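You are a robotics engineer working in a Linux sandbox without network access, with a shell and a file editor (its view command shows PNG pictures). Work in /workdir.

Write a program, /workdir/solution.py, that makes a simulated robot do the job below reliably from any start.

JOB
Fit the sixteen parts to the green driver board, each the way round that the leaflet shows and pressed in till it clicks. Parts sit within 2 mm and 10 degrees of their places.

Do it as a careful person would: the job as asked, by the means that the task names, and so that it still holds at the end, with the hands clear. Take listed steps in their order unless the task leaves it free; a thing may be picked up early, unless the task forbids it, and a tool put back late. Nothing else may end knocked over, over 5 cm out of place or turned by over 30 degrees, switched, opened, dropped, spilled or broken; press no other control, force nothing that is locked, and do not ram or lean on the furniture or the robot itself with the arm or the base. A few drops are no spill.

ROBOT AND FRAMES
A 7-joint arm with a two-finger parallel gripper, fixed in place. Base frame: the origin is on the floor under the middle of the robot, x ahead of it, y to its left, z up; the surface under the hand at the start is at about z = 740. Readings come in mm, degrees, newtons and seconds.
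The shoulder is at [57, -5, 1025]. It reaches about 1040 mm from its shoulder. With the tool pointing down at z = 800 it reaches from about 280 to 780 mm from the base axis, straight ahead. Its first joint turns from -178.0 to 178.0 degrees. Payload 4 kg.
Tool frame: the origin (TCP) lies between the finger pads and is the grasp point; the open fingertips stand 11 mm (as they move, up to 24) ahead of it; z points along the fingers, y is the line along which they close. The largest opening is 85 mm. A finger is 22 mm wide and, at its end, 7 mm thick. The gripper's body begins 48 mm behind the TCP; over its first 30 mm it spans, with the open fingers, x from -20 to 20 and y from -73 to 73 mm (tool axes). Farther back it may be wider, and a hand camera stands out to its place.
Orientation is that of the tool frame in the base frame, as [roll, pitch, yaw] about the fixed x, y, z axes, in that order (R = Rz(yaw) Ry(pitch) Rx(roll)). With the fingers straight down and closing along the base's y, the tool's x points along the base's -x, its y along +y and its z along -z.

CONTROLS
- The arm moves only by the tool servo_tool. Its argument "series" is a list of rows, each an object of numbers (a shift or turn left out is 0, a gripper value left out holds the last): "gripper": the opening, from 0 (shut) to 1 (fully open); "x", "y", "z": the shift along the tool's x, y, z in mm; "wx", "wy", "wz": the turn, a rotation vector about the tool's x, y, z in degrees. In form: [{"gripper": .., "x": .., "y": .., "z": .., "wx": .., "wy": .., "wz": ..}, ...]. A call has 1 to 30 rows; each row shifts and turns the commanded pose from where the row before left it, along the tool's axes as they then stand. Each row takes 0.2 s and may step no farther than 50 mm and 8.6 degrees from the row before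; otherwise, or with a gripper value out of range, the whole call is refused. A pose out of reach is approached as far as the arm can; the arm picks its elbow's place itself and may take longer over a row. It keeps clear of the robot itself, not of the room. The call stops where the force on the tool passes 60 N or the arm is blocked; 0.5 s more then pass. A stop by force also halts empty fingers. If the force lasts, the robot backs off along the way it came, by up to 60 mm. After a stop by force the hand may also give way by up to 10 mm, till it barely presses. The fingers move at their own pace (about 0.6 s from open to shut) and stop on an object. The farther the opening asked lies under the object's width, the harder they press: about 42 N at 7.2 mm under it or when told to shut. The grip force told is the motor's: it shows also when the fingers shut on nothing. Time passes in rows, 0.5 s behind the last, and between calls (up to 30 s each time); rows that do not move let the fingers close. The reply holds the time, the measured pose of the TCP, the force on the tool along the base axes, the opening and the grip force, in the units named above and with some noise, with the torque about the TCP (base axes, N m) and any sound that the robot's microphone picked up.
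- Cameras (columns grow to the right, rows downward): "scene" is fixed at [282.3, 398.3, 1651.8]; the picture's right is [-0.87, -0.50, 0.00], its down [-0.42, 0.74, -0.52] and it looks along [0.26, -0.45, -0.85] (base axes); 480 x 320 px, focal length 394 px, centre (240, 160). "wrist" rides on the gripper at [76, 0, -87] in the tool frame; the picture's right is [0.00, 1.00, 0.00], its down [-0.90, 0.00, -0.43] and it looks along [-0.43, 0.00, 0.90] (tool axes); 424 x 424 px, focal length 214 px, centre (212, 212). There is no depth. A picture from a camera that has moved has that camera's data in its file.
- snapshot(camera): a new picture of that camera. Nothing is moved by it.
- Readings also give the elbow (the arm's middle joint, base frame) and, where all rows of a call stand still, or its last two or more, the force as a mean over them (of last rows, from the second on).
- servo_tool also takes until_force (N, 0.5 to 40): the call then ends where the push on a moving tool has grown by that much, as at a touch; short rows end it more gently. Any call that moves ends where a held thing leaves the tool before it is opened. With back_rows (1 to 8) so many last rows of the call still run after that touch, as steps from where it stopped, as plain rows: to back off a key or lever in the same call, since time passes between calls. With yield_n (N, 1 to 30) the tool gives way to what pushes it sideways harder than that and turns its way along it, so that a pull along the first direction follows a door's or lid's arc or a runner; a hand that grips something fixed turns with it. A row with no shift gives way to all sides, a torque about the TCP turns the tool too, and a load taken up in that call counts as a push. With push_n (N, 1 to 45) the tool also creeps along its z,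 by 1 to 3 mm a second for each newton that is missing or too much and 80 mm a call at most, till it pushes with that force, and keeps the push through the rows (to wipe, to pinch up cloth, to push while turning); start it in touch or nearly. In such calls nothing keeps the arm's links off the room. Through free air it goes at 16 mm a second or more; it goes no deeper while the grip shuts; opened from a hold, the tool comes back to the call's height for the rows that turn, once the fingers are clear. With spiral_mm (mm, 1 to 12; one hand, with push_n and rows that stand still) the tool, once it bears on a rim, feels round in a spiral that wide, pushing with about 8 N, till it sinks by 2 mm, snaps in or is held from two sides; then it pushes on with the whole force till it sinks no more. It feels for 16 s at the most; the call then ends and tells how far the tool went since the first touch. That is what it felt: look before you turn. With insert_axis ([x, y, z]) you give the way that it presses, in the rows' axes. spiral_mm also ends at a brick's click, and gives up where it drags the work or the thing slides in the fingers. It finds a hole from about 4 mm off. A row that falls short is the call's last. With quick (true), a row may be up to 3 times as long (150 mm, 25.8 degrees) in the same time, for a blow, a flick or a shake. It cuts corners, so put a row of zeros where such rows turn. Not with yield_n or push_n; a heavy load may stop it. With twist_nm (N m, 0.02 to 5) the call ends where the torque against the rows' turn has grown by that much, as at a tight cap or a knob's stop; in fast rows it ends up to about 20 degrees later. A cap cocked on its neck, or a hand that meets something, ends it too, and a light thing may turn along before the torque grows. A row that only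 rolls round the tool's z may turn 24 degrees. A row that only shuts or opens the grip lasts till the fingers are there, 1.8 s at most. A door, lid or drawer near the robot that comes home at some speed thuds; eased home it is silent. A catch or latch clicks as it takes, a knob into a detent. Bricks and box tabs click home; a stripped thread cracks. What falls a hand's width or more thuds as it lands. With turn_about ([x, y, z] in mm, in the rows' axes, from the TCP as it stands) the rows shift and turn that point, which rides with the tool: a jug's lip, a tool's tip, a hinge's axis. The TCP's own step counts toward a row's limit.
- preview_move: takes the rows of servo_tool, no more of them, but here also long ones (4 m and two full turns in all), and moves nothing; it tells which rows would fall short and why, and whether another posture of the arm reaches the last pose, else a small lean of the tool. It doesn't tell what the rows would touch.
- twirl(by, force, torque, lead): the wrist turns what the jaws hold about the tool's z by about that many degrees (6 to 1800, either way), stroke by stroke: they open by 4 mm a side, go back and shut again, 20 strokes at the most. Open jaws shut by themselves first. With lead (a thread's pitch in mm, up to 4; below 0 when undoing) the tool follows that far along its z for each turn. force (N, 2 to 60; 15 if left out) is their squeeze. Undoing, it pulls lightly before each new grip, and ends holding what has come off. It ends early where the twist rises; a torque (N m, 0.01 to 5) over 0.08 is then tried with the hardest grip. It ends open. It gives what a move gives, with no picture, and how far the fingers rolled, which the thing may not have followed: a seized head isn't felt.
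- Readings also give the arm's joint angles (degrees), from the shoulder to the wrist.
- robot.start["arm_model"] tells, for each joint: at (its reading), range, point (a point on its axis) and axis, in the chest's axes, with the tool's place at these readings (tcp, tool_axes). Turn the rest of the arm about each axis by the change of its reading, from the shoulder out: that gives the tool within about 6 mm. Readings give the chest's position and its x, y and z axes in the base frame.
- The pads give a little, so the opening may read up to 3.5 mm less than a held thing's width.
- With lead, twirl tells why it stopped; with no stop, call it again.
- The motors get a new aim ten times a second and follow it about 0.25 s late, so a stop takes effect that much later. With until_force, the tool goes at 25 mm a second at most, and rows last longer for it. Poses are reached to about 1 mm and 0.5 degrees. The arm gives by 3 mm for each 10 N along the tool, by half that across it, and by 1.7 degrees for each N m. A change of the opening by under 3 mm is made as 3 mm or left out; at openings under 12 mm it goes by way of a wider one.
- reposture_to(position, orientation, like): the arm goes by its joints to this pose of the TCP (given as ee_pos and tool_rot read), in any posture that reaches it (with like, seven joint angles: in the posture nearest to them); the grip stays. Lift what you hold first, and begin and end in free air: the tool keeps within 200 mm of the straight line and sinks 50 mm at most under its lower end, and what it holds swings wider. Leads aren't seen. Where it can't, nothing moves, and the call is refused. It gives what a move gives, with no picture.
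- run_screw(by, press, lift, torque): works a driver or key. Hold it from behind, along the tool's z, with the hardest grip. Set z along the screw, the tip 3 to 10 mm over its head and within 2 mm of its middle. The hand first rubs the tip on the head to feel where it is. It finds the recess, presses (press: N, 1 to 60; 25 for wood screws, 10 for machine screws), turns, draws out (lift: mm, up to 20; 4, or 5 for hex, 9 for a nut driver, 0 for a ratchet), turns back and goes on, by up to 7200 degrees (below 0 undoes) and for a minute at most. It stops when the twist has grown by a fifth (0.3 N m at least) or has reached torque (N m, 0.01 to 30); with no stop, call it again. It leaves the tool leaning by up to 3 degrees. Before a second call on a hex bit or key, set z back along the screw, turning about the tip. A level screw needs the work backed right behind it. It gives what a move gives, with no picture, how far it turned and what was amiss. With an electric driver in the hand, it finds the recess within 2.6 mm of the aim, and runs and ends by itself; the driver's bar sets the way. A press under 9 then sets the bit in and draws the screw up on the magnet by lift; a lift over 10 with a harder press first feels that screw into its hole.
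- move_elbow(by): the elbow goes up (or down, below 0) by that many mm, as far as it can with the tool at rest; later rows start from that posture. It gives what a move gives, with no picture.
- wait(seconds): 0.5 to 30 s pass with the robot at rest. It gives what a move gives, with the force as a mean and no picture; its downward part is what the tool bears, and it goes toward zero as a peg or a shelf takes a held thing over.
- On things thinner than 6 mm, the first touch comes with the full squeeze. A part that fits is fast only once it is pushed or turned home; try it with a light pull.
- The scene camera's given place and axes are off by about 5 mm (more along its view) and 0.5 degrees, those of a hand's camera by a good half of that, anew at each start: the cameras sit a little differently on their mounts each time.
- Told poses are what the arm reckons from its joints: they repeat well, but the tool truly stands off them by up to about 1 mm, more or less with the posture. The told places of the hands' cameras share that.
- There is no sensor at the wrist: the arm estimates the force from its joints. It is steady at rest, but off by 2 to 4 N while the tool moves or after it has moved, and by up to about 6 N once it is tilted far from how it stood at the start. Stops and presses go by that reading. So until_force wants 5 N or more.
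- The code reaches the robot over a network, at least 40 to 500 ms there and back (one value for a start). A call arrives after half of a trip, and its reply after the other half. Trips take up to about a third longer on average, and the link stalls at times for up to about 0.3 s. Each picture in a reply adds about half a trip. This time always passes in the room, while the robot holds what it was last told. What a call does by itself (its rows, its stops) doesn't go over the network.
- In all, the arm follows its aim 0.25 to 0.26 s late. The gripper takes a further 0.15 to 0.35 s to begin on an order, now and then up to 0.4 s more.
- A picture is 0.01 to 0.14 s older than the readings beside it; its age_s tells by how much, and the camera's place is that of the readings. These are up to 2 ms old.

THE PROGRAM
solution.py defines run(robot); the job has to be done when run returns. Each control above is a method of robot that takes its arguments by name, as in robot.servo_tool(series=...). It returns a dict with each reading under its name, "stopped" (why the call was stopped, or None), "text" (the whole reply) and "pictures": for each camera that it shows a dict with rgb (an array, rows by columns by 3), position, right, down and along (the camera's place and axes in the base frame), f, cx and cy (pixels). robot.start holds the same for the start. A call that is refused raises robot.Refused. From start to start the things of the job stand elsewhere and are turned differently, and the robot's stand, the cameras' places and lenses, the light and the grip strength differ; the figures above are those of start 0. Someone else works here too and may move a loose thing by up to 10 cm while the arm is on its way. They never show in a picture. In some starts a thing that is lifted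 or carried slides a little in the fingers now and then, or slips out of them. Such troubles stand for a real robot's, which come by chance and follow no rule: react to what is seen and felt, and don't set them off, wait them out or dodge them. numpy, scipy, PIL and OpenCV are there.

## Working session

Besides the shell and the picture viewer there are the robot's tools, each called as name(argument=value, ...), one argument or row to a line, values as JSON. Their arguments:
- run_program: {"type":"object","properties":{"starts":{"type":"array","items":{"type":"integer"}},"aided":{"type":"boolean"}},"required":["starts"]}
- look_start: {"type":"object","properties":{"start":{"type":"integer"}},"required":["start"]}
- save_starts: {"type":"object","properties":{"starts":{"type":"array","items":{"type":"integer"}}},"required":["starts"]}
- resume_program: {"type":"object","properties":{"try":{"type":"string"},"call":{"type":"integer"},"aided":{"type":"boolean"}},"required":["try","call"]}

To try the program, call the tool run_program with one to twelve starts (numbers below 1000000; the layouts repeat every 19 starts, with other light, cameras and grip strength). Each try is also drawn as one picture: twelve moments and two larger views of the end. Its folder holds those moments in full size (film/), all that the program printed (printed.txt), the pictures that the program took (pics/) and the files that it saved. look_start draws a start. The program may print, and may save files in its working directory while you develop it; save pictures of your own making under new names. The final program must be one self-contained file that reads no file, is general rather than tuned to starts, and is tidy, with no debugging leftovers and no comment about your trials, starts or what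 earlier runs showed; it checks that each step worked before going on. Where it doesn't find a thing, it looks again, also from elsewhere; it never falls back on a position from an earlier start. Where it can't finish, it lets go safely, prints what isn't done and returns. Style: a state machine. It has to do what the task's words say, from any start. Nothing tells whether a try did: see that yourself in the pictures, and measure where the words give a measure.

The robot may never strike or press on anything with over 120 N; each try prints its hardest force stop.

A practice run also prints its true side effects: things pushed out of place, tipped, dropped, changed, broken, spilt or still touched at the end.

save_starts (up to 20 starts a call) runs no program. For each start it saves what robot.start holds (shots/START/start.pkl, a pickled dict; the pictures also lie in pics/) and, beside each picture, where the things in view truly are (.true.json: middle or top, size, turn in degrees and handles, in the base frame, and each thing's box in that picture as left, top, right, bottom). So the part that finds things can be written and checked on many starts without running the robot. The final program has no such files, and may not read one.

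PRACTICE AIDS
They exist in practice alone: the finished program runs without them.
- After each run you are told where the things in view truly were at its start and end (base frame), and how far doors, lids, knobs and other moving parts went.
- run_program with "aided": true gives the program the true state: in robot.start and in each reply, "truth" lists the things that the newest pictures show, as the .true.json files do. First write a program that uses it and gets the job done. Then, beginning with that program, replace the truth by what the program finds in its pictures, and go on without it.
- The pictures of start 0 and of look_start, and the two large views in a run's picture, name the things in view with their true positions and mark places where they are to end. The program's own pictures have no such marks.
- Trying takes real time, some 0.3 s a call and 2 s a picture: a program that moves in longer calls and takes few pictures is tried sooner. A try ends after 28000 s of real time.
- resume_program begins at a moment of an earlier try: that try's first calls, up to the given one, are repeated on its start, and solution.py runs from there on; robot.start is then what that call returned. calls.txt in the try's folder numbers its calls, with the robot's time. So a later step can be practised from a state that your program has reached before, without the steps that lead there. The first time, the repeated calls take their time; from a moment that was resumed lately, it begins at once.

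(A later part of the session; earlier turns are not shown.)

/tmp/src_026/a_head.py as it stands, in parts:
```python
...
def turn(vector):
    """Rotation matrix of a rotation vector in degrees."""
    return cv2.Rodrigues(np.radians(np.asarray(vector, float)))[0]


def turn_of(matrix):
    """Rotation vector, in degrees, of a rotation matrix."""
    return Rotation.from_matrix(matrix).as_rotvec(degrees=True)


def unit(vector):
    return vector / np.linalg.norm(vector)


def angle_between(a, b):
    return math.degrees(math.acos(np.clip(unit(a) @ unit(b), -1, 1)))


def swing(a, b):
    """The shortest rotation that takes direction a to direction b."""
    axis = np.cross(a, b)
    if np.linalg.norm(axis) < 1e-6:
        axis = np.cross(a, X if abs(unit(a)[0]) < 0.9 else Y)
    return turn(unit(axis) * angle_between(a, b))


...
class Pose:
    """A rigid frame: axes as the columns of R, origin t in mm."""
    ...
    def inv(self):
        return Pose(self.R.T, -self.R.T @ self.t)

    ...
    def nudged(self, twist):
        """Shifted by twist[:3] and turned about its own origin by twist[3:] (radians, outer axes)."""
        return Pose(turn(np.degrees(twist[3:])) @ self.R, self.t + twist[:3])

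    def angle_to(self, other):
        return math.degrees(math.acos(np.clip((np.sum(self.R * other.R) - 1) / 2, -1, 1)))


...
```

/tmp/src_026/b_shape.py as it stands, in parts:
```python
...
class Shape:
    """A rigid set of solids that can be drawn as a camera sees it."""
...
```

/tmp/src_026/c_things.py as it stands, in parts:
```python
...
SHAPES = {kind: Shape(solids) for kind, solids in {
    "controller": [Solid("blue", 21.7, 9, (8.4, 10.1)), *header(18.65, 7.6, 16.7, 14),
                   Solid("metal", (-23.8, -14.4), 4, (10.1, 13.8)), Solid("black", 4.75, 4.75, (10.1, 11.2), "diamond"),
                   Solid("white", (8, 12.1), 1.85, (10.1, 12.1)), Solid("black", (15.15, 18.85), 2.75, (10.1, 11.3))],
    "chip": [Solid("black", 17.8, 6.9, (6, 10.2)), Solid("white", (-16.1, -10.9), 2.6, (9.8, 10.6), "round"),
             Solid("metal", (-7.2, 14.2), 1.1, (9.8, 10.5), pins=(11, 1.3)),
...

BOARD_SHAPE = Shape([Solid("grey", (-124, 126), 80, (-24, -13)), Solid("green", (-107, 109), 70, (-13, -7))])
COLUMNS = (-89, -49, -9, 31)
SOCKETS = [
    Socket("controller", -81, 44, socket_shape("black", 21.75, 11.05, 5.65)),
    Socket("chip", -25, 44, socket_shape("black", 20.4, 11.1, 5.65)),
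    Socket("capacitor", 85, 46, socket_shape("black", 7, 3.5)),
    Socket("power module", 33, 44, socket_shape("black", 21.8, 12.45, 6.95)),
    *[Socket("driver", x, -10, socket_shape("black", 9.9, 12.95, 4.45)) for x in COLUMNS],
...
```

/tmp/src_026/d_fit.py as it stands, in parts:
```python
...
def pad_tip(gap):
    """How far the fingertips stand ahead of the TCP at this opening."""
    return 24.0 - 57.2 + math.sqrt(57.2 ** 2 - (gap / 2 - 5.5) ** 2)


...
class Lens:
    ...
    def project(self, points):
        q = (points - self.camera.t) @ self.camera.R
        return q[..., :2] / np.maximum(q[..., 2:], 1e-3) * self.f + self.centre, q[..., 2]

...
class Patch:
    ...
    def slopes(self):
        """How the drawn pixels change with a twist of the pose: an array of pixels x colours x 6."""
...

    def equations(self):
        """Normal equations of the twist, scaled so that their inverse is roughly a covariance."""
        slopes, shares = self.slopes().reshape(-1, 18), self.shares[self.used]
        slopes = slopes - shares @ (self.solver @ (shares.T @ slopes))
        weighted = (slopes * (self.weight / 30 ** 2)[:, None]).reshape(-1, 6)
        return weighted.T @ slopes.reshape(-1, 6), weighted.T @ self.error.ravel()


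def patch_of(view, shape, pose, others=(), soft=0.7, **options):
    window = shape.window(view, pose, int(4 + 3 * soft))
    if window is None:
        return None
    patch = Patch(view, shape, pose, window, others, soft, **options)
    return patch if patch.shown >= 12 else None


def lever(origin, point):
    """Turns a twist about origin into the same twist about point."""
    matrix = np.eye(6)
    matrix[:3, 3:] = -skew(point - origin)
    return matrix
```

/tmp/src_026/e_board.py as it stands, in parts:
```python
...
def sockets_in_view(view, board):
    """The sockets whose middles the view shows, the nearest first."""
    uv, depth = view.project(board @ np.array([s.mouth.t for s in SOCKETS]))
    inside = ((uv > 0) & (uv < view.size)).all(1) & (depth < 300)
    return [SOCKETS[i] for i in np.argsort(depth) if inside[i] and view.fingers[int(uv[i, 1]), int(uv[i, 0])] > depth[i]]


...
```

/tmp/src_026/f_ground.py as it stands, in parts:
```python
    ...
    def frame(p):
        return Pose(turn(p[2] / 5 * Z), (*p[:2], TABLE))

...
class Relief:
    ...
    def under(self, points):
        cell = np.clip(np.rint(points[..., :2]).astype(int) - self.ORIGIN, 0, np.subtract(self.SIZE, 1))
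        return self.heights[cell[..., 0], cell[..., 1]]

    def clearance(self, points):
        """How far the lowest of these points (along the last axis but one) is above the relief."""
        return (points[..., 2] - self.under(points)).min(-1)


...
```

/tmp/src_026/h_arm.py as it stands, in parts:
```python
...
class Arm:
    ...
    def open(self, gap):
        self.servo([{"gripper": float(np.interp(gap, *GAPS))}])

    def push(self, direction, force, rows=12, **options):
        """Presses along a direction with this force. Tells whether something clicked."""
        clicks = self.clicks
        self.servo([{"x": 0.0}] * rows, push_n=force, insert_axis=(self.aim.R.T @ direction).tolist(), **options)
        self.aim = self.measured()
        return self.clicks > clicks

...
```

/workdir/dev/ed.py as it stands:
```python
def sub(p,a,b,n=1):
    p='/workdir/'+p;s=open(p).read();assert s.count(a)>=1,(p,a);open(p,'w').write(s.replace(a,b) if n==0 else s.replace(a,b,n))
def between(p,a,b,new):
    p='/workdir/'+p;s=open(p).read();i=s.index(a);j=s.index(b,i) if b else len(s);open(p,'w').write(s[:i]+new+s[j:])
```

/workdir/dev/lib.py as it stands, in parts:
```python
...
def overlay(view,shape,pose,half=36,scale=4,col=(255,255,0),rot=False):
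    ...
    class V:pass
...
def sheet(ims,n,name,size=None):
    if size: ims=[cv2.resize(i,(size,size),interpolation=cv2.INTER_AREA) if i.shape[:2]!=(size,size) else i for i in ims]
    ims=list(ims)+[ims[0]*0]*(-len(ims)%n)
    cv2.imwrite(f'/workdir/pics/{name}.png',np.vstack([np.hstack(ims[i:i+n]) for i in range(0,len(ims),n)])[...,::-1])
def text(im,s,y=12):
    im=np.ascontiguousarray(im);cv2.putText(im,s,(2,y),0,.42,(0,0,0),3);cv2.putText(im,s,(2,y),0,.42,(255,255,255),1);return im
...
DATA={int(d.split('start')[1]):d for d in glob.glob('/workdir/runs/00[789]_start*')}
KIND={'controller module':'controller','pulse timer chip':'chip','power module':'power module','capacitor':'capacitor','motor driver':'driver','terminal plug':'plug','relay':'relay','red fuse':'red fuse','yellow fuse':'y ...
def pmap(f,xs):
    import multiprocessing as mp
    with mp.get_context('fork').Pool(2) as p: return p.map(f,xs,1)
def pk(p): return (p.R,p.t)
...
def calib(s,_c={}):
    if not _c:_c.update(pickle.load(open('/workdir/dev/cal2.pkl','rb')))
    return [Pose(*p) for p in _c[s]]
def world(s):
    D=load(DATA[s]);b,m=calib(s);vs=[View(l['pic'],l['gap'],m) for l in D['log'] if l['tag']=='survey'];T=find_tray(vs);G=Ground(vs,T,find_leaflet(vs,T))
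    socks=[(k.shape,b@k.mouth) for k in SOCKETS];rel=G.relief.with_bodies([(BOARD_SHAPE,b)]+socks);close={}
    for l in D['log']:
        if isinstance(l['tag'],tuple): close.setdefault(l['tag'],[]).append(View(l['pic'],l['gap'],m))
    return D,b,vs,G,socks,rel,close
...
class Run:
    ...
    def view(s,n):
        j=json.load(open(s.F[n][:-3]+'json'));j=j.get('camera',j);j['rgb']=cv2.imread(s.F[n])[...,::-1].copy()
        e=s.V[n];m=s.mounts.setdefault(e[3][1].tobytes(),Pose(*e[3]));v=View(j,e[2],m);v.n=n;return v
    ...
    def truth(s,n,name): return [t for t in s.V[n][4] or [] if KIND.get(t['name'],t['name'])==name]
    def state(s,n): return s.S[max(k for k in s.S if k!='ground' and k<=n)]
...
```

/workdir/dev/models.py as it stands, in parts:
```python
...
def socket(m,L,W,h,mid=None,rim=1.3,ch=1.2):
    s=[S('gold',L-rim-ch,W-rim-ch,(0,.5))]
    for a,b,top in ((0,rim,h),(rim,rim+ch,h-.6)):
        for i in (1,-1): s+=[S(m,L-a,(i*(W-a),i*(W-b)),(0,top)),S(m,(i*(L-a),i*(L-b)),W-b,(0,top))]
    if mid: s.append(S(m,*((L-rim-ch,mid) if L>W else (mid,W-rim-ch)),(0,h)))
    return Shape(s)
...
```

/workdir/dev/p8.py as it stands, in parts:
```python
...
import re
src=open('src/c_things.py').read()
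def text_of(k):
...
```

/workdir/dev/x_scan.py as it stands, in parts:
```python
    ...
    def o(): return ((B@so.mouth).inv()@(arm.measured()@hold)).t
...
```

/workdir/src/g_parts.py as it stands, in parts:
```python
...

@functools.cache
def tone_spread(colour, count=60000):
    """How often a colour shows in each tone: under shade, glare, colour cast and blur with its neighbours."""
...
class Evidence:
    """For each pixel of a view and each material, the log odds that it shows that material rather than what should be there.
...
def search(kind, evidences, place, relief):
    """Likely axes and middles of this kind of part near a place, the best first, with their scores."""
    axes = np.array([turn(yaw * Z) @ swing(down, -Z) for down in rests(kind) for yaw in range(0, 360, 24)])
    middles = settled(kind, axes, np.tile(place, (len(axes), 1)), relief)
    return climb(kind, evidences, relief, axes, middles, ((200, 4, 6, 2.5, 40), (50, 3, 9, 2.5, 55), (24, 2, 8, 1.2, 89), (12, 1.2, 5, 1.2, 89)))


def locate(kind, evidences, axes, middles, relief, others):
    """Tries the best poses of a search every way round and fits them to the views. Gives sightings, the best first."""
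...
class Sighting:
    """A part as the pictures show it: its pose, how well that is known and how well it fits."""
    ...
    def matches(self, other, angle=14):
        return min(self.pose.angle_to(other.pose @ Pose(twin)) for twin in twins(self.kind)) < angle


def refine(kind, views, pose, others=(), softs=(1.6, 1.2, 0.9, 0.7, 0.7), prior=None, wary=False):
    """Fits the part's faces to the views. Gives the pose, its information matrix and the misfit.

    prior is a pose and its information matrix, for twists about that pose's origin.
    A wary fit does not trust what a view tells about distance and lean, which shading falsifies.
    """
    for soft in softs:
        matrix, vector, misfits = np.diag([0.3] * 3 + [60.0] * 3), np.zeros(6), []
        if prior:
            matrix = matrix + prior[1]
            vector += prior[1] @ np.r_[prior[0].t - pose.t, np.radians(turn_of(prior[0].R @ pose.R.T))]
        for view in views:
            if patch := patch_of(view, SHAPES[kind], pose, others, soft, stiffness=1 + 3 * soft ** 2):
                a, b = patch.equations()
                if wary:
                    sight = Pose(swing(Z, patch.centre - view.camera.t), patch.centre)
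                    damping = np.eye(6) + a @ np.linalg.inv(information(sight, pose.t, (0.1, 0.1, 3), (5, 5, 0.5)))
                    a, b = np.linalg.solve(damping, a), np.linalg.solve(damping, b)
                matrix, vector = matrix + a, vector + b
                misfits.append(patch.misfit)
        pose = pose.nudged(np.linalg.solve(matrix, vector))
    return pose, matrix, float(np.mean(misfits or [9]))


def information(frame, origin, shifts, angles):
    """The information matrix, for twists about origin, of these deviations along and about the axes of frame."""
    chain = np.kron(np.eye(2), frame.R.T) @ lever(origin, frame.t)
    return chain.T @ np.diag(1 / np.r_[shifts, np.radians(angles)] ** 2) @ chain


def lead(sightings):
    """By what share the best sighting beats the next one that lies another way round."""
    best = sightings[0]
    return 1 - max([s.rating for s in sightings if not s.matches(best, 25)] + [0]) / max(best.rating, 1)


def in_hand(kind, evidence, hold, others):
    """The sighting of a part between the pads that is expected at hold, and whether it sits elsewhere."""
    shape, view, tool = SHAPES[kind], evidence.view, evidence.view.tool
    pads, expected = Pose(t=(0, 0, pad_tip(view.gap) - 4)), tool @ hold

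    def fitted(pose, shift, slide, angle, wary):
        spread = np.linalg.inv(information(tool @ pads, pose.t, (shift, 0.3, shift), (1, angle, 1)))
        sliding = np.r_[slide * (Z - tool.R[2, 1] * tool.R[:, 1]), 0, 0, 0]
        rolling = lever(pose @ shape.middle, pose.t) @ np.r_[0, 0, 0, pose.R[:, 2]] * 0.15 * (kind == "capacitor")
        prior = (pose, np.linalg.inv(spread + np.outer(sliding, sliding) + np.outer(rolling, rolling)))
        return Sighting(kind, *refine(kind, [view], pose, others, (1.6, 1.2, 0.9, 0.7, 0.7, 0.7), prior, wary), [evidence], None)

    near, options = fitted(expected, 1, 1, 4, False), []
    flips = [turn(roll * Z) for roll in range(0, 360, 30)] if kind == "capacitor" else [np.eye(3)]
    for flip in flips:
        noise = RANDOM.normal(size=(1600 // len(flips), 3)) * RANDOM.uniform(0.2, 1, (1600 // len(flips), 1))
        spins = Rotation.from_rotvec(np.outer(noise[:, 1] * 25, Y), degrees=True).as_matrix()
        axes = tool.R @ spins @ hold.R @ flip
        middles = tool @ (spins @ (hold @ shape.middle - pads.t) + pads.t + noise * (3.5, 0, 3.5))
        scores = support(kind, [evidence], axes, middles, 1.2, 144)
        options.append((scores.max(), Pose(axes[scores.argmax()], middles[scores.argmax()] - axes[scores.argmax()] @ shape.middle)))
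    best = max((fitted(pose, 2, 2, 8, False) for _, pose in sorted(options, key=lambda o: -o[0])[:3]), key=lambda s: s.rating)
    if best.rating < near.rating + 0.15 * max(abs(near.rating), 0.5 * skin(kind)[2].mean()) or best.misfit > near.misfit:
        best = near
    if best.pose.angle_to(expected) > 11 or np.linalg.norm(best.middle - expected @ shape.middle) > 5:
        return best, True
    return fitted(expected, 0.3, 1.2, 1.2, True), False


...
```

```bash
cd /workdir; cat > dev/q6.py <<'E'
from lib import *
def f(s):
    D,b,vs,G,socks,rel,close=world(s);out=[];rng=np.random.default_rng(s)
    for (name,P),views in close.items():
        k=KIND[name]
        if k!=sys.argv[1]:continue
        P=np.array(P);T=([t for t in D['truth'] if t['name']==name and np.allclose(t['centre'],P)]+[None])[0]
        if not T or T['tilt']>3: continue
        E=[Evidence(v,G,b,socks) for v in views];R=turn(T['yaw']*Z);tp=Pose(R,P-R@SHAPES[k].middle)
        t=Sighting(k,*refine(k,views,tp,socks,(1.6,1.1,.8,1.4,1,.8,.7,.7)),E,rel)
        if t.support<0: continue
        for rep in range(3):
            c=search(k,E,P+rng.normal(0,3,3),rel);S=locate(k,E,*c[:2],rel,socks)
            ok=S[0].matches(t,20);o=[x for x in S if not x.matches(t,25)]
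            out.append((s,ok,lead(S),t.support,t.misfit,t.rating,*((o[0].support,o[0].misfit,o[0].rating) if o else (0,0,0)),[overlay(v,SHAPES[k],S[0].pose,half=int(SHAPES[k].radius*214/v.project(tp.t)[1]+6),scale=3) for v in views]))
    return out
R=[r for o in pmap(f,sorted(DATA)) for r in o];print(len(R),'wrong',sum(not r[1] for r in R),'lead pct',np.percentile([r[2] for r in R if r[1]],[0,5,25,50]))
bad=[r for r in R if not r[1]]
for r in bad[:14]: print(r[0],np.array(r[2:9]))
if bad: sheet([text(cv2.resize(i,(150,150)),'%d'%r[0]) for r in bad[:9] for i in (r[-1]*3)[:3]],9,'q1')
E
python3 dev/q6.py plug
```

```text
189 wrong 10 lead pct [0.01 0.06 0.11 0.17]
19 [  0.14 688.63   0.16 694.5  654.41   0.31 551.51]
20 [  0.14 655.84   0.11 714.53 598.8    0.17 590.93]
22 [  0.19 648.93   0.07 768.24 662.63   0.11 701.6 ]
22 [  0.19 648.93   0.07 768.24 662.08   0.11 701.13]
23 [  0.1  672.81   0.11 730.62 702.88   0.14 724.44]
24 [  0.09 642.68   0.18 632.   641.48   0.31 546.67]
29 [  0.09 708.63   0.1  789.82 700.71   0.25 622.6 ]
32 [  0.17 726.     0.16 722.39 856.96   0.11 940.63]
32 [  0.18 726.     0.16 722.39 858.04   0.11 942.63]
32 [  0.18 726.     0.16 722.39 857.19   0.11 941.75]
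```

View /workdir/pics/q1.png

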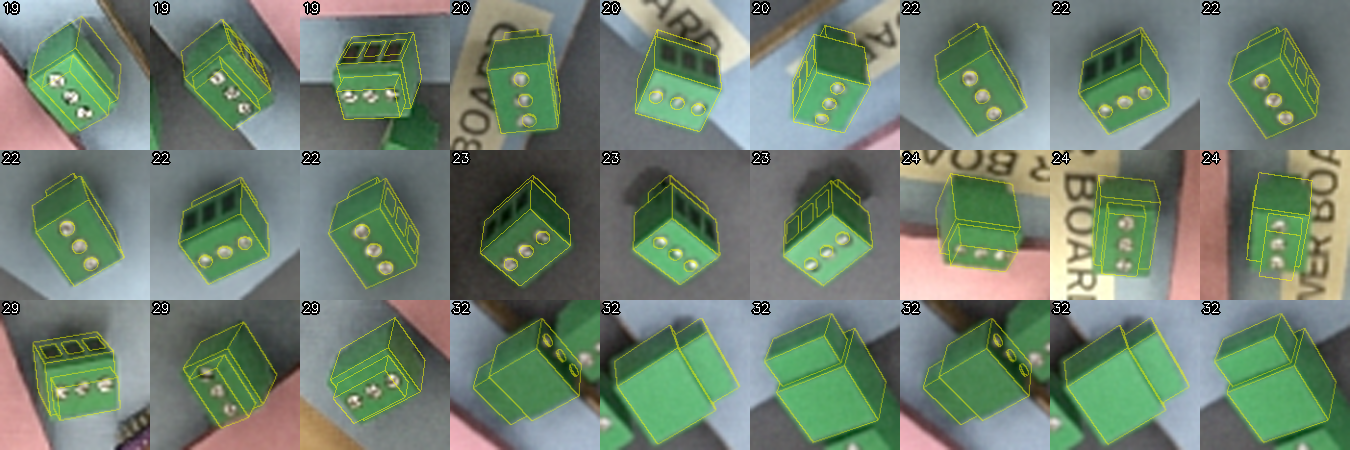

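```bash
cd /workdir; python3 - <<'E'
exec(open('dev/ed.py').read())
p='src/g_parts.py'
between(p,'    for count, softs in ((12, (1.6','class Sighting:','''
    def fitted(poses, softs, known=()):
        sightings = sorted([*known, *(Sighting(kind, *refine(kind, views, pose, others, softs), evidences, relief) for pose in poses)], key=lambda s: -s.rating)
        return [s for i, s in enumerate(sightings) if not any(s.matches(other) for other in sightings[:i])]

    sightings = fitted(poses[:10], (1.6, 1.1, 0.8))
    for _ in range(2):
        best = sightings[0]
        flips = [best.pose @ Pose(turn(180 * axis), shape.middle) @ Pose(t=-shape.middle) for axis in (X, Y, Z)]
        sightings = fitted(flips, (1.6, 1.1, 0.8), sightings)
        if sightings[0].matches(best):
            break
    return fitted([s.pose for s in sightings[:3]], (1.4, 1.0, 0.8, 0.7, 0.7))


''')
E
grep -n "class Sighting" -B22 src/g_parts.py | head -30 | cut -c1-60;  python3 dev/q6.py plug; python3 dev/q6.py chip
```

```text
219-    """Tries the best poses of a search every way round 
220-    shape, views = SHAPES[kind], [evidence.view for evid
221-    turns = [turn(roll * Z) @ flip for roll in range(0, 
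222-    turned, places = (axes[:2, None] @ turns).reshape(-1
223-    axes, middles = np.vstack([axes, turned]), np.vstack
224-    axes, middles, scores = climb(kind, evidences, relie
225-    poses = [Pose(R, t - R @ shape.middle) for R, t, sco
226-
227-    def fitted(poses, softs, known=()):
228-        sightings = sorted([*known, *(Sighting(kind, *re
229-        return [s for i, s in enumerate(sightings) if no
230-
231-    sightings = fitted(poses[:10], (1.6, 1.1, 0.8))
232-    for _ in range(2):
233-        best = sightings[0]
234-        flips = [best.pose @ Pose(turn(180 * axis), shap
235-        sightings = fitted(flips, (1.6, 1.1, 0.8), sight
236-        if sightings[0].matches(best):
237-            break
238-    return fitted([s.pose for s in sightings[:3]], (1.4,
239-
240-
241:class Sighting:
189 wrong 4 lead pct [0.01 0.06 0.11 0.17]
29 [  0.06 708.63   0.1  789.82 656.24   0.35 554.77]
32 [  0.16 726.     0.16 722.39 853.18   0.25 780.44]
32 [  0.05 726.     0.16 722.39 848.88   0.25 778.09]
32 [  0.16 726.     0.16 722.39 848.21   0.24 777.99]
36 wrong 0 lead pct [0.1  0.1  0.14 0.16]
```

```bash
cd /workdir; cat > dev/q7.py <<'E'
exec(open('dev/lib.py').read())
for d in sorted(glob.glob('runs/026_*')):
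    R=Run(d[5:])
    for e in R.EV:
        if e[0]!='hand': continue
        _,n,k,p,h=e;v=R.view(n);p=Pose(*p);q=v.tool@Pose(*h);m=SHAPES[k].middle;T=R.truth(n,k)
        if not T: continue
        t=min(T,key=lambda t:np.linalg.norm(t['centre']-q@m))
        if p.angle_to(q)>8 or np.linalg.norm(t['centre']-q@m)>2.2: print(d[5:],n,k[:5],'prior err',q@m-t['centre'],'tilt %d'%angle_between(q.R[:,2],Z),'fit err',p@m-t['centre'],'tilt %d'%angle_between(p.R[:,2],Z),'true',t['tilt'])
E
python3 dev/q7.py
```

```text
026_start11 215 chip prior err [-0.01  0.74 -1.09] tilt 0 fit err [0.29 5.41 1.16] tilt 56 true 0
026_start11 247 chip prior err [-1.03  0.7   0.47] tilt 0 fit err [-1.   -6.16  5.58] tilt 37 true 1
026_start11 283 chip prior err [-0.29  0.56  0.26] tilt 0 fit err [-0.27 -3.72  6.55] tilt 37 true 0
026_start11 781 capac prior err [ 0.11 -0.26 -0.76] tilt 0 fit err [ 0.1  -0.34 -0.86] tilt 0 true 0
026_start11 843 capac prior err [ 0.43  0.14 -1.25] tilt 0 fit err [0.3  0.02 1.51] tilt 6 true 4
026_start3 79 contr prior err [ 0.76  0.47 -0.68] tilt 0 fit err [2.05 0.27 7.99] tilt 68 true 0
026_start8 317 capac prior err [0.24 0.9  1.05] tilt 91 fit err [ 0.26 -1.87 -6.75] tilt 113 true 90
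026_start8 321 capac prior err [-1.77 -0.42 -7.08] tilt 89 fit err [-2.03 -0.5  -6.68] tilt 89 true 67
026_start9 151 contr prior err [-0.19  1.21 -0.33] tilt 0 fit err [-8.3   3.02 -1.71] tilt 32 true 1
026_start9 193 contr prior err [0.46 0.7  0.76] tilt 0 fit err [-6.85  2.28 -0.36] tilt 74 true 3
026_start9 229 contr prior err [1.16 0.92 1.63] tilt 0 fit err [1.25 0.92 0.84] tilt 0 true 1
026_start9 362 chip prior err [-0.88 -0.63 -2.24] tilt 1 fit err [-0.68  0.22 -0.23] tilt 1 true 4
026_start9 394 chip prior err [-0.75 -0.35 -2.05] tilt 2 fit err [-0.51  0.42  0.17] tilt 2 true 4
026_start9 738 capac prior err [0.9  1.29 0.07] tilt 90 fit err [ 1.49  0.69 -2.03] tilt 90 true 91
026_start9 930 power prior err [ 0.41  0.4  -0.43] tilt 0 fit err [1.42 0.48 4.82] tilt 9 true 7
026_start9 934 power prior err [2.21 0.83 3.98] tilt 9 fit err [2.21 0.85 4.05] tilt 9 true 7
```

```bash
cd /workdir; cat > dev/q8.py <<'E'
exec(open('dev/lib.py').read())
for d in sorted(glob.glob('runs/026_*')):
    R=Run(d[5:]);S=[e for e in R.EV if e[0]=='scan']
    for i in range(0,len(S),5):
        g=S[i:i+5];h=Pose(*g[0][6]);B=Pose(*g[0][7]);T=B.R@h.R.T
        print(d[9:],g[0][2][:5],'toolx in sock',h.R[0].round(1),'tooly',h.R[1].round(1),'base x in sock',B.R[0].round(1),'y9N',np.array([e[5][1] for e in g[:4]]).round(1),'x9N',np.array([e[5][0] for e in g[:4]]).round(1),'mount',Pose(*R.V[g[0][1]][3]).t)
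E
python3 dev/q8.py
```

```text
start11 contr toolx in sock [ 1. -0.  0.] tooly [-0. -1.  0.] base x in sock [0. 1. 0.] y9N [0.5 0.5 0.6 0.5] x9N [ 1.  -1.  -0.2  0.2] mount [-2.67  0.21  4.12]
start11 capac toolx in sock [-0.1  0.6  0.8] tooly [1.  0.2 0. ] base x in sock [ 0.  1. -0.] y9N [ 0.7  0.2  0.5 -0.5] x9N [ 0.8 -1.4 -0.5 -0.3] mount [-2.54 -0.06  4.49]
start11 power toolx in sock [ 1.  -0.   0.1] tooly [-0. -1. -0.] base x in sock [0. 1. 0.] y9N [0.9 0.8 0.7 0.3] x9N [ 0.8 -1.2 -0.4 -0.2] mount [-2.54 -0.06  4.49]
start3 contr toolx in sock [-1.  0. -0.] tooly [0. 1. 0.] base x in sock [-1. -0.  0.] y9N [ 0.  -1.1  0.4  0.5] x9N [ 0.5 -1.1 -0.5 -0.7] mount [-1.17 -0.58  2.25]
start3 chip toolx in sock [-0.   0.5  0.9] tooly [1. 0. 0.] base x in sock [-1. -0.  0.] y9N [ 0.1 -0.5  1.4 -1.2] x9N [ 1.3 -1.9  0.3  0. ] mount [-1.17 -0.58  2.25]
start3 capac toolx in sock [ 0.  -0.8 -0.6] tooly [-1. -0. -0.] base x in sock [-1. -0. -0.] y9N [ 0.3  0.2  1.5 -1.2] x9N [ 0.9 -1.5 -0.2 -0.2] mount [-1.17 -0.58  2.25]
start3 power toolx in sock [-1.  0. -0.] tooly [0. 1. 0.] base x in sock [-1. -0. -0.] y9N [0.7 0.8 0.8 1.1] x9N [ 1.4 -1.6 -0.9 -1.3] mount [-1.07 -0.42  2.1 ]
start8 contr toolx in sock [-1.  0. -0.] tooly [0. 1. 0.] base x in sock [-1.  0. -0.] y9N [0.7 0.6 0.6 0.5] x9N [ 0.6 -1.4 -0.5 -0. ] mount [ 1.11 -0.33 -4.16]
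start8 chip toolx in sock [-1. -0. -0.] tooly [-0.  1. -0.] base x in sock [-1. -0. -0.] y9N [0.2 0.4 0.  0.2] x9N [ 0.4 -1.4 -0.8 -0.8] mount [ 1.11 -0.33 -4.16]
start8 capac toolx in sock [-0.4  0.6 -0.7] tooly [0.8 0.5 0. ] base x in sock [-1. -0. -0.] y9N [ 0.5  0.1  1.  -1.4] x9N [ 0.8 -2.  -0.1 -0.4] mount [ 1.11 -0.33 -4.16]
start8 power toolx in sock [-1.   0.   0.1] tooly [0. 1. 0.] base x in sock [-1. -0. -0.] y9N [ 0.4  0.4  0.5 -1.3] x9N [ 0.3 -1.  -0.4 -0.4] mount [ 1.34 -0.07 -4.25]
start8 drive toolx in sock [-0. -1. -0.] tooly [-1.  0.  0.] base x in sock [-1. -0. -0.] y9N [ 0.1  0.1  0.6 -1.7] x9N [ 0.1 -0.5 -0.5 -0.6] mount [ 1.34 -0.07 -4.25]
start9 contr toolx in sock [-1.  0. -0.] tooly [0. 1. 0.] base x in sock [ 1.   0.2 -0. ] y9N [-0.4 -0.4 -0.4 -0.5] x9N [ 1.3 -0.8  0.4  0.1] mount [-4.57 -2.21 -5.82]
start9 chip toolx in sock [ 0.  -0.9  0.5] tooly [-1. -0.  0.] base x in sock [ 1.   0.2 -0. ] y9N [-0.4  0.1  0.4 -0.6] x9N [ 1.5 -1.   0.8  0.5] mount [-4.57 -2.21 -5.82]
start9 capac toolx in sock [-0.5  0.7 -0.5] tooly [ 0.8  0.6 -0. ] base x in sock [ 1.   0.2 -0. ] y9N [ 0.9  0.5  0.7 -0.3] x9N [ 1.3 -0.1  0.9  0.9] mount [-4.57 -2.21 -5.82]
start9 power toolx in sock [ 0.9 -0.   0.4] tooly [-0. -1.  0.] base x in sock [ 1.   0.2 -0. ] y9N [-0.8 -0.5 -0.8 -0.5] x9N [ 1.3 -0.8  1.1  1.2] mount [-4.57 -2.21 -5.82]
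```

```bash
cd /workdir; python3 - <<'E'
exec(open('dev/ed.py').read())
# shared helpers
p='src/d_fit.py'
sub(p,'''    def equations(self):
        """Normal equations of the twist, scaled so that their inverse is roughly a covariance."""''','''    def equations(self, wary=False):
        """Normal equations of the twist, scaled so that their inverse is roughly a covariance.

        Wary ones do not trust what the picture tells about distance and lean, which shading falsifies.
        """''')
sub(p,'''        return weighted.T @ slopes.reshape(-1, 6), weighted.T @ self.error.ravel()
''','''        matrix, vector = weighted.T @ slopes.reshape(-1, 6), weighted.T @ self.error.ravel()
        if wary:
            sight = Pose(swing(Z, self.centre - self.view.camera.t), self.centre)
            damping = np.eye(6) + matrix @ np.linalg.inv(information(sight, self.pose.t, (0.12, 0.12, 3), (5, 5, 0.6)))
            matrix, vector = np.linalg.solve(damping, matrix), np.linalg.solve(damping, vector)
        return matrix, vector
''')
s=open('/workdir/'+p).read().rstrip('\n')+'''


def information(frame, origin, shifts, angles):
    """The information matrix, for twists about origin, of these deviations along and about the axes of frame."""
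    chain = np.kron(np.eye(2), frame.R.T) @ lever(origin, frame.t)
    return chain.T @ np.diag(1 / np.r_[shifts, np.radians(angles)] ** 2) @ chain


def twist_to(pose, goal):
    return np.r_[goal.t - pose.t, np.radians(turn_of(goal.R @ pose.R.T))]


'''
open('/workdir/'+p,'w').write(s)
p='src/g_parts.py'
between(p,'def information(frame','def lead(','')
between(p,'                a, b = patch.equations()\n                if wary','                matrix, vector = matrix + a','                a, b = patch.equations(wary)\n')
sub(p,'''    A wary fit does not trust what a view tells about distance and lean, which shading falsifies.
''','')
sub(p,'vector += prior[1] @ np.r_[prior[0].t - pose.t, np.radians(turn_of(prior[0].R @ pose.R.T))]','vector += prior[1] @ twist_to(pose, prior[0])')
between(p,'def in_hand(','@functools.cache\ndef main_materials','''def in_hand(kind, view, hold, others, jarred):
    """How a part that was gripped at hold sits between the pads now. It may have slid down, or have been jarred by a push."""
    tool, pose = view.tool, view.tool @ hold
    shift, angle = (0.6, 4) if jarred else (0.3, 1.2)
    spread = np.linalg.inv(information(tool @ Pose(t=(0, 0, pad_tip(view.gap) - 4)), pose.t, (shift, 0.3, shift), (1, angle, 1)))
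    sliding = np.r_[1.2 * (Z - tool.R[2, 1] * tool.R[:, 1]), 0, 0, 0]
    rolling = lever(pose @ SHAPES[kind].middle, pose.t) @ np.r_[0, 0, 0, pose.R[:, 2]] * 0.15 * (kind == "capacitor")
    prior = (pose, np.linalg.inv(spread + np.outer(sliding, sliding) + np.outer(rolling, rolling)))
    return tool.inv() @ refine(kind, [view], pose, others, (1.6, 1.2, 0.9, 0.7, 0.7, 0.7), prior, wary=True)[0]


''')
p='src/e_board.py'
s=open('/workdir/'+p).read().rstrip('\n')+'''


def adjust_board(views, board, socket, fitted, others):
    """The board's pose, which is known but for a little, as the views show it around a socket. Also gives the sockets' misfits."""
    known, mouth = board, board @ socket.mouth
    prior = information(mouth, known.t, (1.2, 1.2, 0.4), (0.2, 0.2, 0.5))
    for soft in (2.2, 1.5, 1, 0.7, 0.7):
        bodies = [(SHAPES[s.kind], board @ pose) for s, pose in fitted.items()] + list(others)
        terms, misfits = [], []
        for view in views:
            for near in sorted(sockets_in_view(view, board), key=lambda s: np.linalg.norm(s.mouth.t - socket.mouth.t) + 60 * (s in fitted))[:9]:
                pose = board @ near.mouth
                if patch := patch_of(view, near.shape, pose, bodies, soft, stiffness=2 + 4 * soft ** 2):
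                    (a, b), chain = patch.equations(wary=True), lever(board.t, pose.t)
                    terms.append((chain.T @ a @ chain, chain.T @ b, 0.3 if near in fitted else 1))
                    misfits.append(patch.misfit)
        weights = np.array([trust for _, _, trust in terms])
        for _ in range(3):
            step = np.linalg.solve(prior + sum(w * a for w, (a, _, _) in zip(weights, terms)),
                                   prior @ twist_to(board, known) + sum(w * b for w, (_, b, _) in zip(weights, terms)))
            weights = [trust / (1 + (b - a @ step) @ np.linalg.solve(a + 1e-3 * prior, b - a @ step) / 6) for a, b, trust in terms]
        board = board.nudged(step)
    return board, misfits


def pressed(board, point, relief):
    """The pose into which the board tips, where it juts out over the tray, while this point of it is pressed."""
    (left, front, bottom), (right, back, _) = BOARD_SHAPE.lo, BOARD_SHAPE.hi
    ends = np.array([(left, front, bottom), (right, front, bottom), (right, back, bottom), (left, back, bottom)])
    rim = board @ np.linspace(ends, np.roll(ends, 1, 0), 200).reshape(-1, 3)
    floor = relief.under(rim) + relief.clearance(rim)
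    load = 0.88 * (board @ point) + 0.12 * board.t
    plane = optimize.linprog([*load[:2], 1], -np.c_[rim[:, :2], np.ones(len(rim))], -floor, bounds=(None, None)).x
    normal, foot = unit(np.array([*-plane[:2], 1])), board @ (0, 0, bottom)
    if angle_between(normal, board.R[:, 2]) < 1.5:
        return board
    return Pose(swing(board.R[:, 2], normal) @ board.R, (*foot[:2], plane @ (*foot[:2], 1))) @ Pose(t=(0, 0, -bottom))


'''
open('/workdir/'+p,'w').write(s)
E
cat > dev/q9.py <<'E'
from lib import *
def f(s):
    D,b,vs,G,socks,rel,close=world(s);rim=None
    r=pressed(b,np.zeros(3),G.relief);o=[]
    for k in SOCKETS:
        p=pressed(b,k.mouth.t,G.relief);o.append('%.0f/%.0f'%(p.angle_to(b),(p@k.mouth.t-b@k.mouth.t)[2]) if p is not b else '.')
    print(s-19,'tilt %.1f z %.1f rest-change %.1f'%(angle_between(b.R[:,2],Z),b.t[2],r.angle_to(b)),*o,flush=True)
pmap(f,sorted(DATA))
E
python3 dev/q9.py | sort -n
```

```text
0 tilt 0.3 z 772.3 rest-change 0.0 4/-6 4/-4 . 4/-2 4/-3 4/-1 . . . . . . . . . .
1 tilt 0.1 z 772.5 rest-change 0.0 . . . . . . . . . . . . . . . .
2 tilt 4.0 z 771.8 rest-change 0.0 . . . . 4/-4 4/-3 4/-2 . 4/-7 4/-6 4/-5 4/-4 . . . 4/-2
3 tilt 0.2 z 772.3 rest-change 0.0 . . . . . . . . . . . . . . . .
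4 tilt 0.9 z 770.6 rest-change 0.0 4/-5 . . . 4/-4 4/-1 . . 6/-4 4/-1 . . . . . .
5 tilt 2.8 z 769.7 rest-change 0.0 3/-4 3/-2 3/-3 . 3/-3 3/-2 . . 3/-3 3/-1 . . 3/-2 . . .
6 tilt 0.8 z 770.5 rest-change 0.0 5/-3 . . . 5/-2 . . . . . . . . . . .
7 tilt 0.1 z 773.2 rest-change 0.0 . . . . . . . . . . . . . . . .
8 tilt 0.6 z 772.0 rest-change 0.0 . . . . . . . . . . . . . . . .
9 tilt 0.2 z 772.6 rest-change 0.0 . . . . . . . . . . . . . . . .
10 tilt 0.6 z 772.0 rest-change 0.0 . . . . . . . . . . . . . . . .
11 tilt 0.0 z 772.8 rest-change 0.0 . . . . . . . . . . . . . . . .
12 tilt 0.2 z 772.6 rest-change 0.0 5/-5 5/-4 . 5/-2 5/-1 . . . . . . . . . . .
13 tilt 1.0 z 772.5 rest-change 0.0 . . . . 7/-2 . . . 7/-3 . . . . . . .
14 tilt 1.0 z 770.9 rest-change 0.0 . . 5/-5 . . . . 4/-1 . . . 4/-1 5/-5 4/-3 4/-4 4/-4
15 tilt 0.8 z 771.2 rest-change 0.0 . . 5/-4 . . . . . . . . . 5/-5 5/-3 5/-4 5/-4
16 tilt 1.5 z 771.0 rest-change 1.5 2/-2 2/-1 3/-4 3/-2 2/-3 2/-2 2/-1 2/-0 2/-3 2/-3 2/-2 2/-1 3/-3 3/-2 3/-2 3/-1
17 tilt 1.0 z 771.4 rest-change 2.1 4/-9 3/-5 3/-5 3/-4 4/-9 3/-7 2/-4 2/-3 3/-9 3/-7 2/-4 2/-3 3/-4 3/-3 3/-2 2/-1
18 tilt 1.1 z 770.7 rest-change 0.0 . . 3/-5 3/-2 . . . 3/-2 . . . 3/-2 3/-5 3/-3 3/-4 3/-4
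```

```bash
cd /workdir; cat > dev/q10.py <<'E'
from lib import *
for s in sorted(DATA):
    D=pickle.load(open(DATA[s]+'/log.pkl','rb'));b,m=calib(s);t=[t for t in D['truth'] if 'board' in t['name']]
    print(s-19,b.t.round(1),(b.R[:2,2]*57.3).round(1),'mount',m.t.round(1),[(x['centre'],x['tilt'],x['foot_top_z']) for x in t])
E
python3 dev/q10.py
```

```text
0 [ 514.6 -127.8  772.3] [ 0.1 -0.2] mount [-0.5  4.5  2.9] [([514.0, -128.0, 761.0], 0, [749.0, 773.0])]
1 [586.6 144.1 772.5] [ 0.1 -0. ] mount [ 1.3 -0.3  7.4] [([586.0, 146.0, 761.0], 0, [749.0, 773.0])]
2 [504.3 -24.4 771.8] [-4.  -0.4] mount [-0.3  0.4 -1.5] [([504.0, -23.0, 760.0], 4, [739.0, 781.0])]
3 [643.6  37.  772.3] [0.1 0.1] mount [-1.7  2.8 -2.8] [([642.0, 37.0, 761.0], 0, [749.0, 773.0])]
4 [536.5 -31.8 770.6] [-0.9 -0.3] mount [-0.5 -2.2  2.5] [([539.0, -31.0, 759.0], 1, [745.0, 773.0])]
5 [494.2 -10.8 769.7] [-2.8  0.2] mount [1.3 1.3 0.3] [([494.0, -11.0, 758.0], 3, [739.0, 777.0])]
6 [564.5  56.3 770.5] [-0.8 -0.1] mount [-1.7  2.  -5.7] [([566.0, 57.0, 760.0], 1, [746.0, 774.0])]
7 [589.6  87.3 773.2] [-0.1 -0. ] mount [-0.9 -0.8 -1.7] [([590.0, 88.0, 761.0], 0, [749.0, 773.0])]
8 [597.5 -59.5 772. ] [-0.6  0.2] mount [ 0.  -1.  -1.2] [([597.0, -60.0, 760.0], 1, [747.0, 773.0])]
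9 [618.8 141.7 772.6] [-0.1 -0.2] mount [-1.3 -2.  -3. ] [([620.0, 142.0, 761.0], 0, [749.0, 773.0])]
10 [587.4 -11.5 772. ] [-0.6 -0. ] mount [ 0.9 -0.2 -0.8] [([587.0, -12.0, 760.0], 1, [746.0, 773.0])]
11 [589.6  86.4 772.8] [ 0. -0.] mount [-3.1  1.4 -4.9] [([590.0, 86.0, 761.0], 0, [749.0, 773.0])]
12 [521.8 -55.8 772.6] [ 0.2 -0.2] mount [-0.5 -2.5  1.9] [([523.0, -54.0, 761.0], 0, [749.0, 773.0])]
13 [578.6 -82.5 772.5] [-1.  0.] mount [ 0.6 -4.3  3. ] [([579.0, -82.0, 760.0], 1, [746.0, 773.0])]
14 [579.3  98.  770.9] [-0.9  0.3] mount [-2.6  1.   1.4] [([579.0, 99.0, 759.0], 1, [745.0, 774.0])]
15 [585.4 -22.2 771.2] [-0.8 -0. ] mount [-0.2 -0.3  0.6] [([585.0, -22.0, 759.0], 1, [745.0, 773.0])]
16 [524.8  11.1 771. ] [-1.5  0.1] mount [ 4.2 -3.4 -2.8] [([525.0, 12.0, 759.0], 2, [744.0, 775.0])]
17 [565.   34.9 771.4] [-1.  -0.2] mount [0.3 2.4 1.9] [([566.0, 36.0, 759.0], 1, [745.0, 773.0])]
18 [505.8 141.1 770.7] [-1.1  0. ] mount [-0.7 -1.9 -2. ] [([505.0, 141.0, 759.0], 1, [744.0, 773.0])]
```

```bash
cd /workdir; cat > dev/q11.py <<'E'
from lib import *
def g(s):
    D,b,vs,G,socks,rel,close=world(s);return pk(b),pk(G.tray)
if not os.path.exists('dev/q11.pkl'): pickle.dump(pmap(g,sorted(DATA)),open('dev/q11.pkl','wb'))
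L=[(Pose(*a),Pose(*b)) for a,b in pickle.load(open('dev/q11.pkl','rb'))]
def rest(b,tray,h,ix,iy,r,e,cx=0):
    ends=np.array([(-124,-80,-24+h),(126,-80,-24+h),(126,80,-24+h),(-124,80,-24+h)])
    rim=np.linspace(ends,np.roll(ends,1,0),200).reshape(-1,3)
    feet=np.array([(1+sx*(125-ix)+r*math.cos(a),sy*(80-iy)+r*math.sin(a),-24) for sx in(1,-1) for sy in(1,-1) for a in np.arange(8)*math.pi/4])
    P=np.vstack([rim,feet]);W=b@P;loc=tray.inv()@W
    floor=np.where(loc[:,0]>-150+e,749,740)-(P[:,2]+24)
    pl=optimize.linprog([*(b@(cx,0,0))[:2],1],-np.c_[W[:,:2],np.ones(len(W))],-floor,bounds=(None,None)).x
    return np.r_[-pl[:2]*57.3,pl@(*b.t[:2],1)+24]
M=np.array([np.r_[b.R[:2,2]*57.3,b.t[2]] for b,_ in L]);out=[]
for h in (2,2.5,3,3.5):
  for ix in (8,12,16,22):
    for r in (4,8):
      for e in (0,):
        E=np.array([rest(b,t,h,ix,ix,r,e) for b,t in L])-M;out.append((np.abs(E[:,:2]).sum()+np.abs(E[:,2]+0).sum()/2,h,ix,r,e,E))
out.sort(key=lambda o:o[0])
for o in out[:6]:print(np.round(o[:5],1))
print(np.c_[np.arange(19),out[0][5],[(t.inv()@b.t)[0]+150 for b,t in L]].round(1))
E
python3 dev/q11.py
```

```text
[ 8.  2. 12.  8.  0.]
[ 8.4  2.  16.   4.   0. ]
[ 9.5  2.  16.   8.   0. ]
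[ 9.6  2.5 12.   8.   0. ]
[ 9.6  2.5 16.   4.   0. ]
[10.2  2.  22.   4.   0. ]
[[  0.   -0.1   0.2   0.7   5.5]
 [  1.   -0.1   0.    0.5  82.1]
 [  2.   -0.1   0.    0.1  -0.5]
 [  3.   -0.1  -0.1   0.7 138.8]
 [  4.    0.    0.3   0.9  33.3]
 [  5.    0.   -0.2   0.8  -9.1]
 [  6.   -0.    0.1   1.3  60.4]
 [  7.    0.1   0.   -0.2  84.8]
 [  8.    0.   -0.2  -0.1  93.1]
 [  9.    0.1   0.2   0.4 114.6]
 [ 10.   -0.    0.   -0.   83.5]
 [ 11.   -0.    0.    0.2  85.7]
 [ 12.   -0.2   0.2   0.4  18.3]
 [ 13.    0.3  -0.   -0.6  73.7]
 [ 14.   -0.1  -0.3   0.6  25.5]
 [ 15.   -0.1   0.1   0.2  31.6]
 [ 16.    0.   -0.1   0.6  21.1]
 [ 17.    0.    0.2  -0.2  10.8]
 [ 18.   -0.1  -0.    0.3   1.2]]
```

```bash
cd /workdir; python3 - <<'E'
exec(open('dev/ed.py').read())
p='src/e_board.py'
between(p,'    (left, front, bottom), (right, back, _)','    load = 0.88','''    bottom, points = BOARD_SHAPE.lo[2], board @ BOARD_UNDERSIDE
    floor = relief.under(points) + relief.clearance(points) - (BOARD_UNDERSIDE[:, 2] - bottom)
''')
sub(p,'-np.c_[rim[:, :2], np.ones(len(rim))]','-np.c_[points[:, :2], np.ones(len(points))]')
p='src/c_things.py'
sub(p,'''COLUMNS = (''','''BOARD_UNDERSIDE = np.vstack([*np.linspace((1, 0, -22) + SQUARE * (125, 80, 0), (1, 0, -22) + np.roll(SQUARE, 1, 0) * (125, 80, 0), 200),
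                             *[(1, 0, -24) + corner * (113, 68, 0) + SQUARE * 7 for corner in SQUARE]])
COLUMNS = (''')
sub(p,'''BOARD_SHAPE = Shape(''','''SQUARE = np.array([(1, 1, 0), (-1, 1, 0), (-1, -1, 0), (1, -1, 0)])
BOARD_SHAPE = Shape(''')
E
python3 dev/q9.py | sort -n | grep /
cat > dev/q12.py <<'E'
from lib import *
def f(d):
    R=Run(d);out=[];pres=[]
    for e in R.EV:
        if e[0]=='offset':
            n=e[1];st=R.state(n);v=R.view(n);B=Pose(*st['board']);fit={SOCKETS[i]:Pose(*p) for i,p in st['fitted'].items()};k=e[2];so=[s for s in SOCKETS if s.kind==k][0]
            part=Pose(*e[5])@Pose(*e[3]);b,m=adjust_board([v],B,so,fit,[(SHAPES[k],part)]+[(SHAPES[l[0]],Pose(*l[1])) for l in st['loose'] if l[0]!=k])
            out.append('%s %d %s h%d new %s old %s n%d %.2f'%(d[9:],n,k[:4],e[3][1][2],(B.inv()@(b@so.mouth.t)-so.mouth.t).round(1),(B.inv()@e[5][1]-so.mouth.t).round(1),len(m),np.median(m) if m else -1))
    return out
for o in pmap(f,['026_start3','026_start8']): print(*o,sep='\n')
E
python3 dev/q12.py
```

```text
0 tilt 0.3 z 772.3 rest-change 0.0 4/-6 4/-4 . 4/-2 4/-3 4/-2 . . . . . . . . . .
2 tilt 4.0 z 771.8 rest-change 0.0 . . . . 3/-3 3/-2 3/-1 . 3/-5 3/-4 3/-3 3/-2 . . . 3/-1
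4 tilt 0.9 z 770.6 rest-change 0.0 3/-4 . . . 3/-3 3/-1 . . 5/-4 3/-1 . . . . . .
5 tilt 2.8 z 769.7 rest-change 0.0 2/-3 2/-1 2/-2 . 2/-2 . . . . . . . 2/-1 . . .
6 tilt 0.8 z 770.5 rest-change 0.0 4/-3 . . . 4/-2 . . . . . . . . . . .
12 tilt 0.2 z 772.6 rest-change 0.0 5/-6 5/-4 . 5/-2 5/-2 4/-1 . . . . . . . . . .
13 tilt 1.0 z 772.5 rest-change 0.0 . . . . 6/-2 . . . 6/-3 . . . . . . .
14 tilt 1.0 z 770.9 rest-change 0.0 . . 4/-4 . . . . 3/-1 . . . 3/-1 4/-5 3/-3 3/-4 3/-4
15 tilt 0.8 z 771.2 rest-change 0.0 . . 4/-3 . . . . . . . . . 4/-4 4/-2 4/-3 4/-3
16 tilt 1.5 z 771.0 rest-change 0.0 . . 2/-3 2/-1 . . . . . . . . 2/-2 2/-2 2/-1 2/-1
17 tilt 1.0 z 771.4 rest-change 2.2 3/-8 3/-5 2/-4 2/-4 3/-8 3/-6 2/-4 2/-3 3/-8 3/-6 2/-4 2/-3 2/-3 2/-3 2/-2 2/-1
18 tilt 1.1 z 770.7 rest-change 0.0 . . 2/-4 2/-1 . . . 2/-1 . . . 2/-1 2/-4 2/-3 2/-3 2/-3
3 79 cont h38 new [0.4 0.2 0.1] old [0.5 0.4 2. ] n5 0.17
3 113 cont h31 new [ 0.1  0.2 -0.2] old [ 0.3  0.2 -0.3] n7 0.10
3 115 cont h4 new [ 0.   0.3 -0. ] old [ 0.1  0.2 -0.1] n4 0.08
3 171 cont h7 new [-0.   0.4 -0.2] old [-0.   0.3 -0.3] n4 0.07
3 173 cont h4 new [0.2 0.7 0.1] old [0.2 0.6 0.2] n4 0.08
3 181 cont h-2 new [-0.3  0.6 -0.2] old [-0.2  0.4 -0.5] n4 0.09
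3 257 chip h32 new [-0.2  0.4  0. ] old [-0.8  0.9 -1.8] n2 0.21
3 259 chip h1 new [ 0.3  0.3 -0.2] old [ 1.6 -0.1  1.5] n2 0.20
3 261 chip h8 new [ 0.2  0.4 -0.1] old [ 1.8  0.8 -1.3] n2 0.12
3 263 chip h7 new [ 0.2  0.2 -0.3] old [ 2.1  1.3 -3.6] n2 0.12
3 265 chip h6 new [ 0.1  0.3 -0.2] old [ 3.2  2.  -5. ] n2 0.16
3 322 chip h14 new [-0.2  0.3 -0.1] old [ 3.1  2.  -6.2] n2 0.23
3 324 chip h6 new [ 0.   0.3 -0. ] old [ 3.2  2.1 -5.2] n2 0.13
3 611 capa h30 new [0.4 0.1 0. ] old [ 0.5 -0.   0.2] n9 0.10
3 613 capa h4 new [0.4 0.1 0.1] old [0.4 0.1 0. ] n8 0.15
3 661 capa h8 new [ 0.4 -0.2 -0.1] old [ 0.3 -0.1 -0.2] n8 0.07
3 664 capa h3 new [ 0.5 -0.2 -0.2] old [ 0.5 -0.2 -0.3] n8 0.13
3 705 powe h25 new [-0.2  1.3  0.1] old [2.3 1.6 3.8] n4 0.13
3 707 powe h12 new [-0.4  1.1  0. ] old [ 1.2  1.1 -3.5] n2 0.14
3 809 powe h29 new [-0.3  0.2 -0.2] old [-0.3  0.1 -0.9] n8 0.07
3 811 powe h5 new [ 0.1 -0.1 -0.1] old [ 0.2 -0.5 -1.3] n8 0.08
3 866 powe h7 new [-0.4  0.5 -0. ] old [-0.2  0.4 -0.4] n8 0.06
3 868 powe h5 new [ 0.   0.2 -0.1] old [ 0.1 -0.2 -1.3] n8 0.06
3 881 powe h-3 new [-0.2  0.1 -0.1] old [-0.1 -0.  -0.8] n9 0.05
8 82 cont h30 new [-0.   0.1 -0. ] old [ 0.   0.  -0.4] n6 0.14
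8 84 cont h5 new [ 0.1 -0.  -0.1] old [ 0.2 -0.2 -0.8] n4 0.11
8 143 cont h9 new [ 0.  -0.2 -0.2] old [ 0.1 -0.3 -0.9] n4 0.12
8 145 cont h5 new [ 0.  -0.1 -0.2] old [ 0.1 -0.2 -0.6] n4 0.10
8 204 chip h30 new [ 0.4  0.1 -0. ] old [ 0.4  0.1 -0.4] n9 0.10
8 206 chip h4 new [0.2 0.2 0.1] old [ 0.3  0.1 -0.1] n8 0.10
8 262 chip h7 new [ 0.1  0.1 -0.1] old [ 0.2 -0.  -0.4] n8 0.11
8 265 chip h4 new [ 0.2 -0.1  0.2] old [ 0.4 -0.2 -0.1] n8 0.11
8 274 chip h-2 new [-0.1  0.  -0. ] old [-0.2  0.1 -0.2] n8 0.10
8 364 capa h29 new [ 0.1 -0.8 -0. ] old [ 0.1 -0.9 -0. ] n9 0.22
8 366 capa h4 new [ 0.4 -0.5  0.1] old [ 0.4 -0.7  0.1] n9 0.36
8 369 capa h4 new [ 0.3 -0.9  0.1] old [ 0.3 -1.   0.2] n9 0.33
8 520 capa h30 new [-0.2 -0.1 -0. ] old [-0.2 -0.1 -0. ] n9 0.12
8 522 capa h4 new [-0.1 -0.1  0.1] old [-0.1 -0.1  0. ] n9 0.13
8 564 powe h31 new [-0.1  0.3 -0.4] old [-0.   0.2 -1. ] n8 0.12
8 566 powe h4 new [ 0.   0.4 -0.3] old [ 0.   0.4 -0.5] n9 0.10
8 627 powe h9 new [ 0.2  0.7 -0.3] old [ 0.2  0.6 -0.5] n8 0.13
8 629 powe h4 new [ 0.   0.3 -0.4] old [ 0.   0.2 -0.7] n9 0.11
8 739 driv h29 new [ 0.3 -0.4 -0. ] old [ 0.3 -0.4  0.1] n8 0.15
8 742 driv h5 new [ 0.4 -0.1  0. ] old [ 0.3 -0.2  0.3] n9 0.09
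8 809 driv h8 new [ 0.3 -0.2  0.1] old [ 0.3 -0.2  0.2] n9 0.10
8 812 driv h4 new [ 0.3 -0.3  0.1] old [ 0.2 -0.4  0.3] n9 0.11
8 826 driv h-3 new [-0.  -0.4 -0.1] old [-0.  -0.4  0.2] n7 0.10
```

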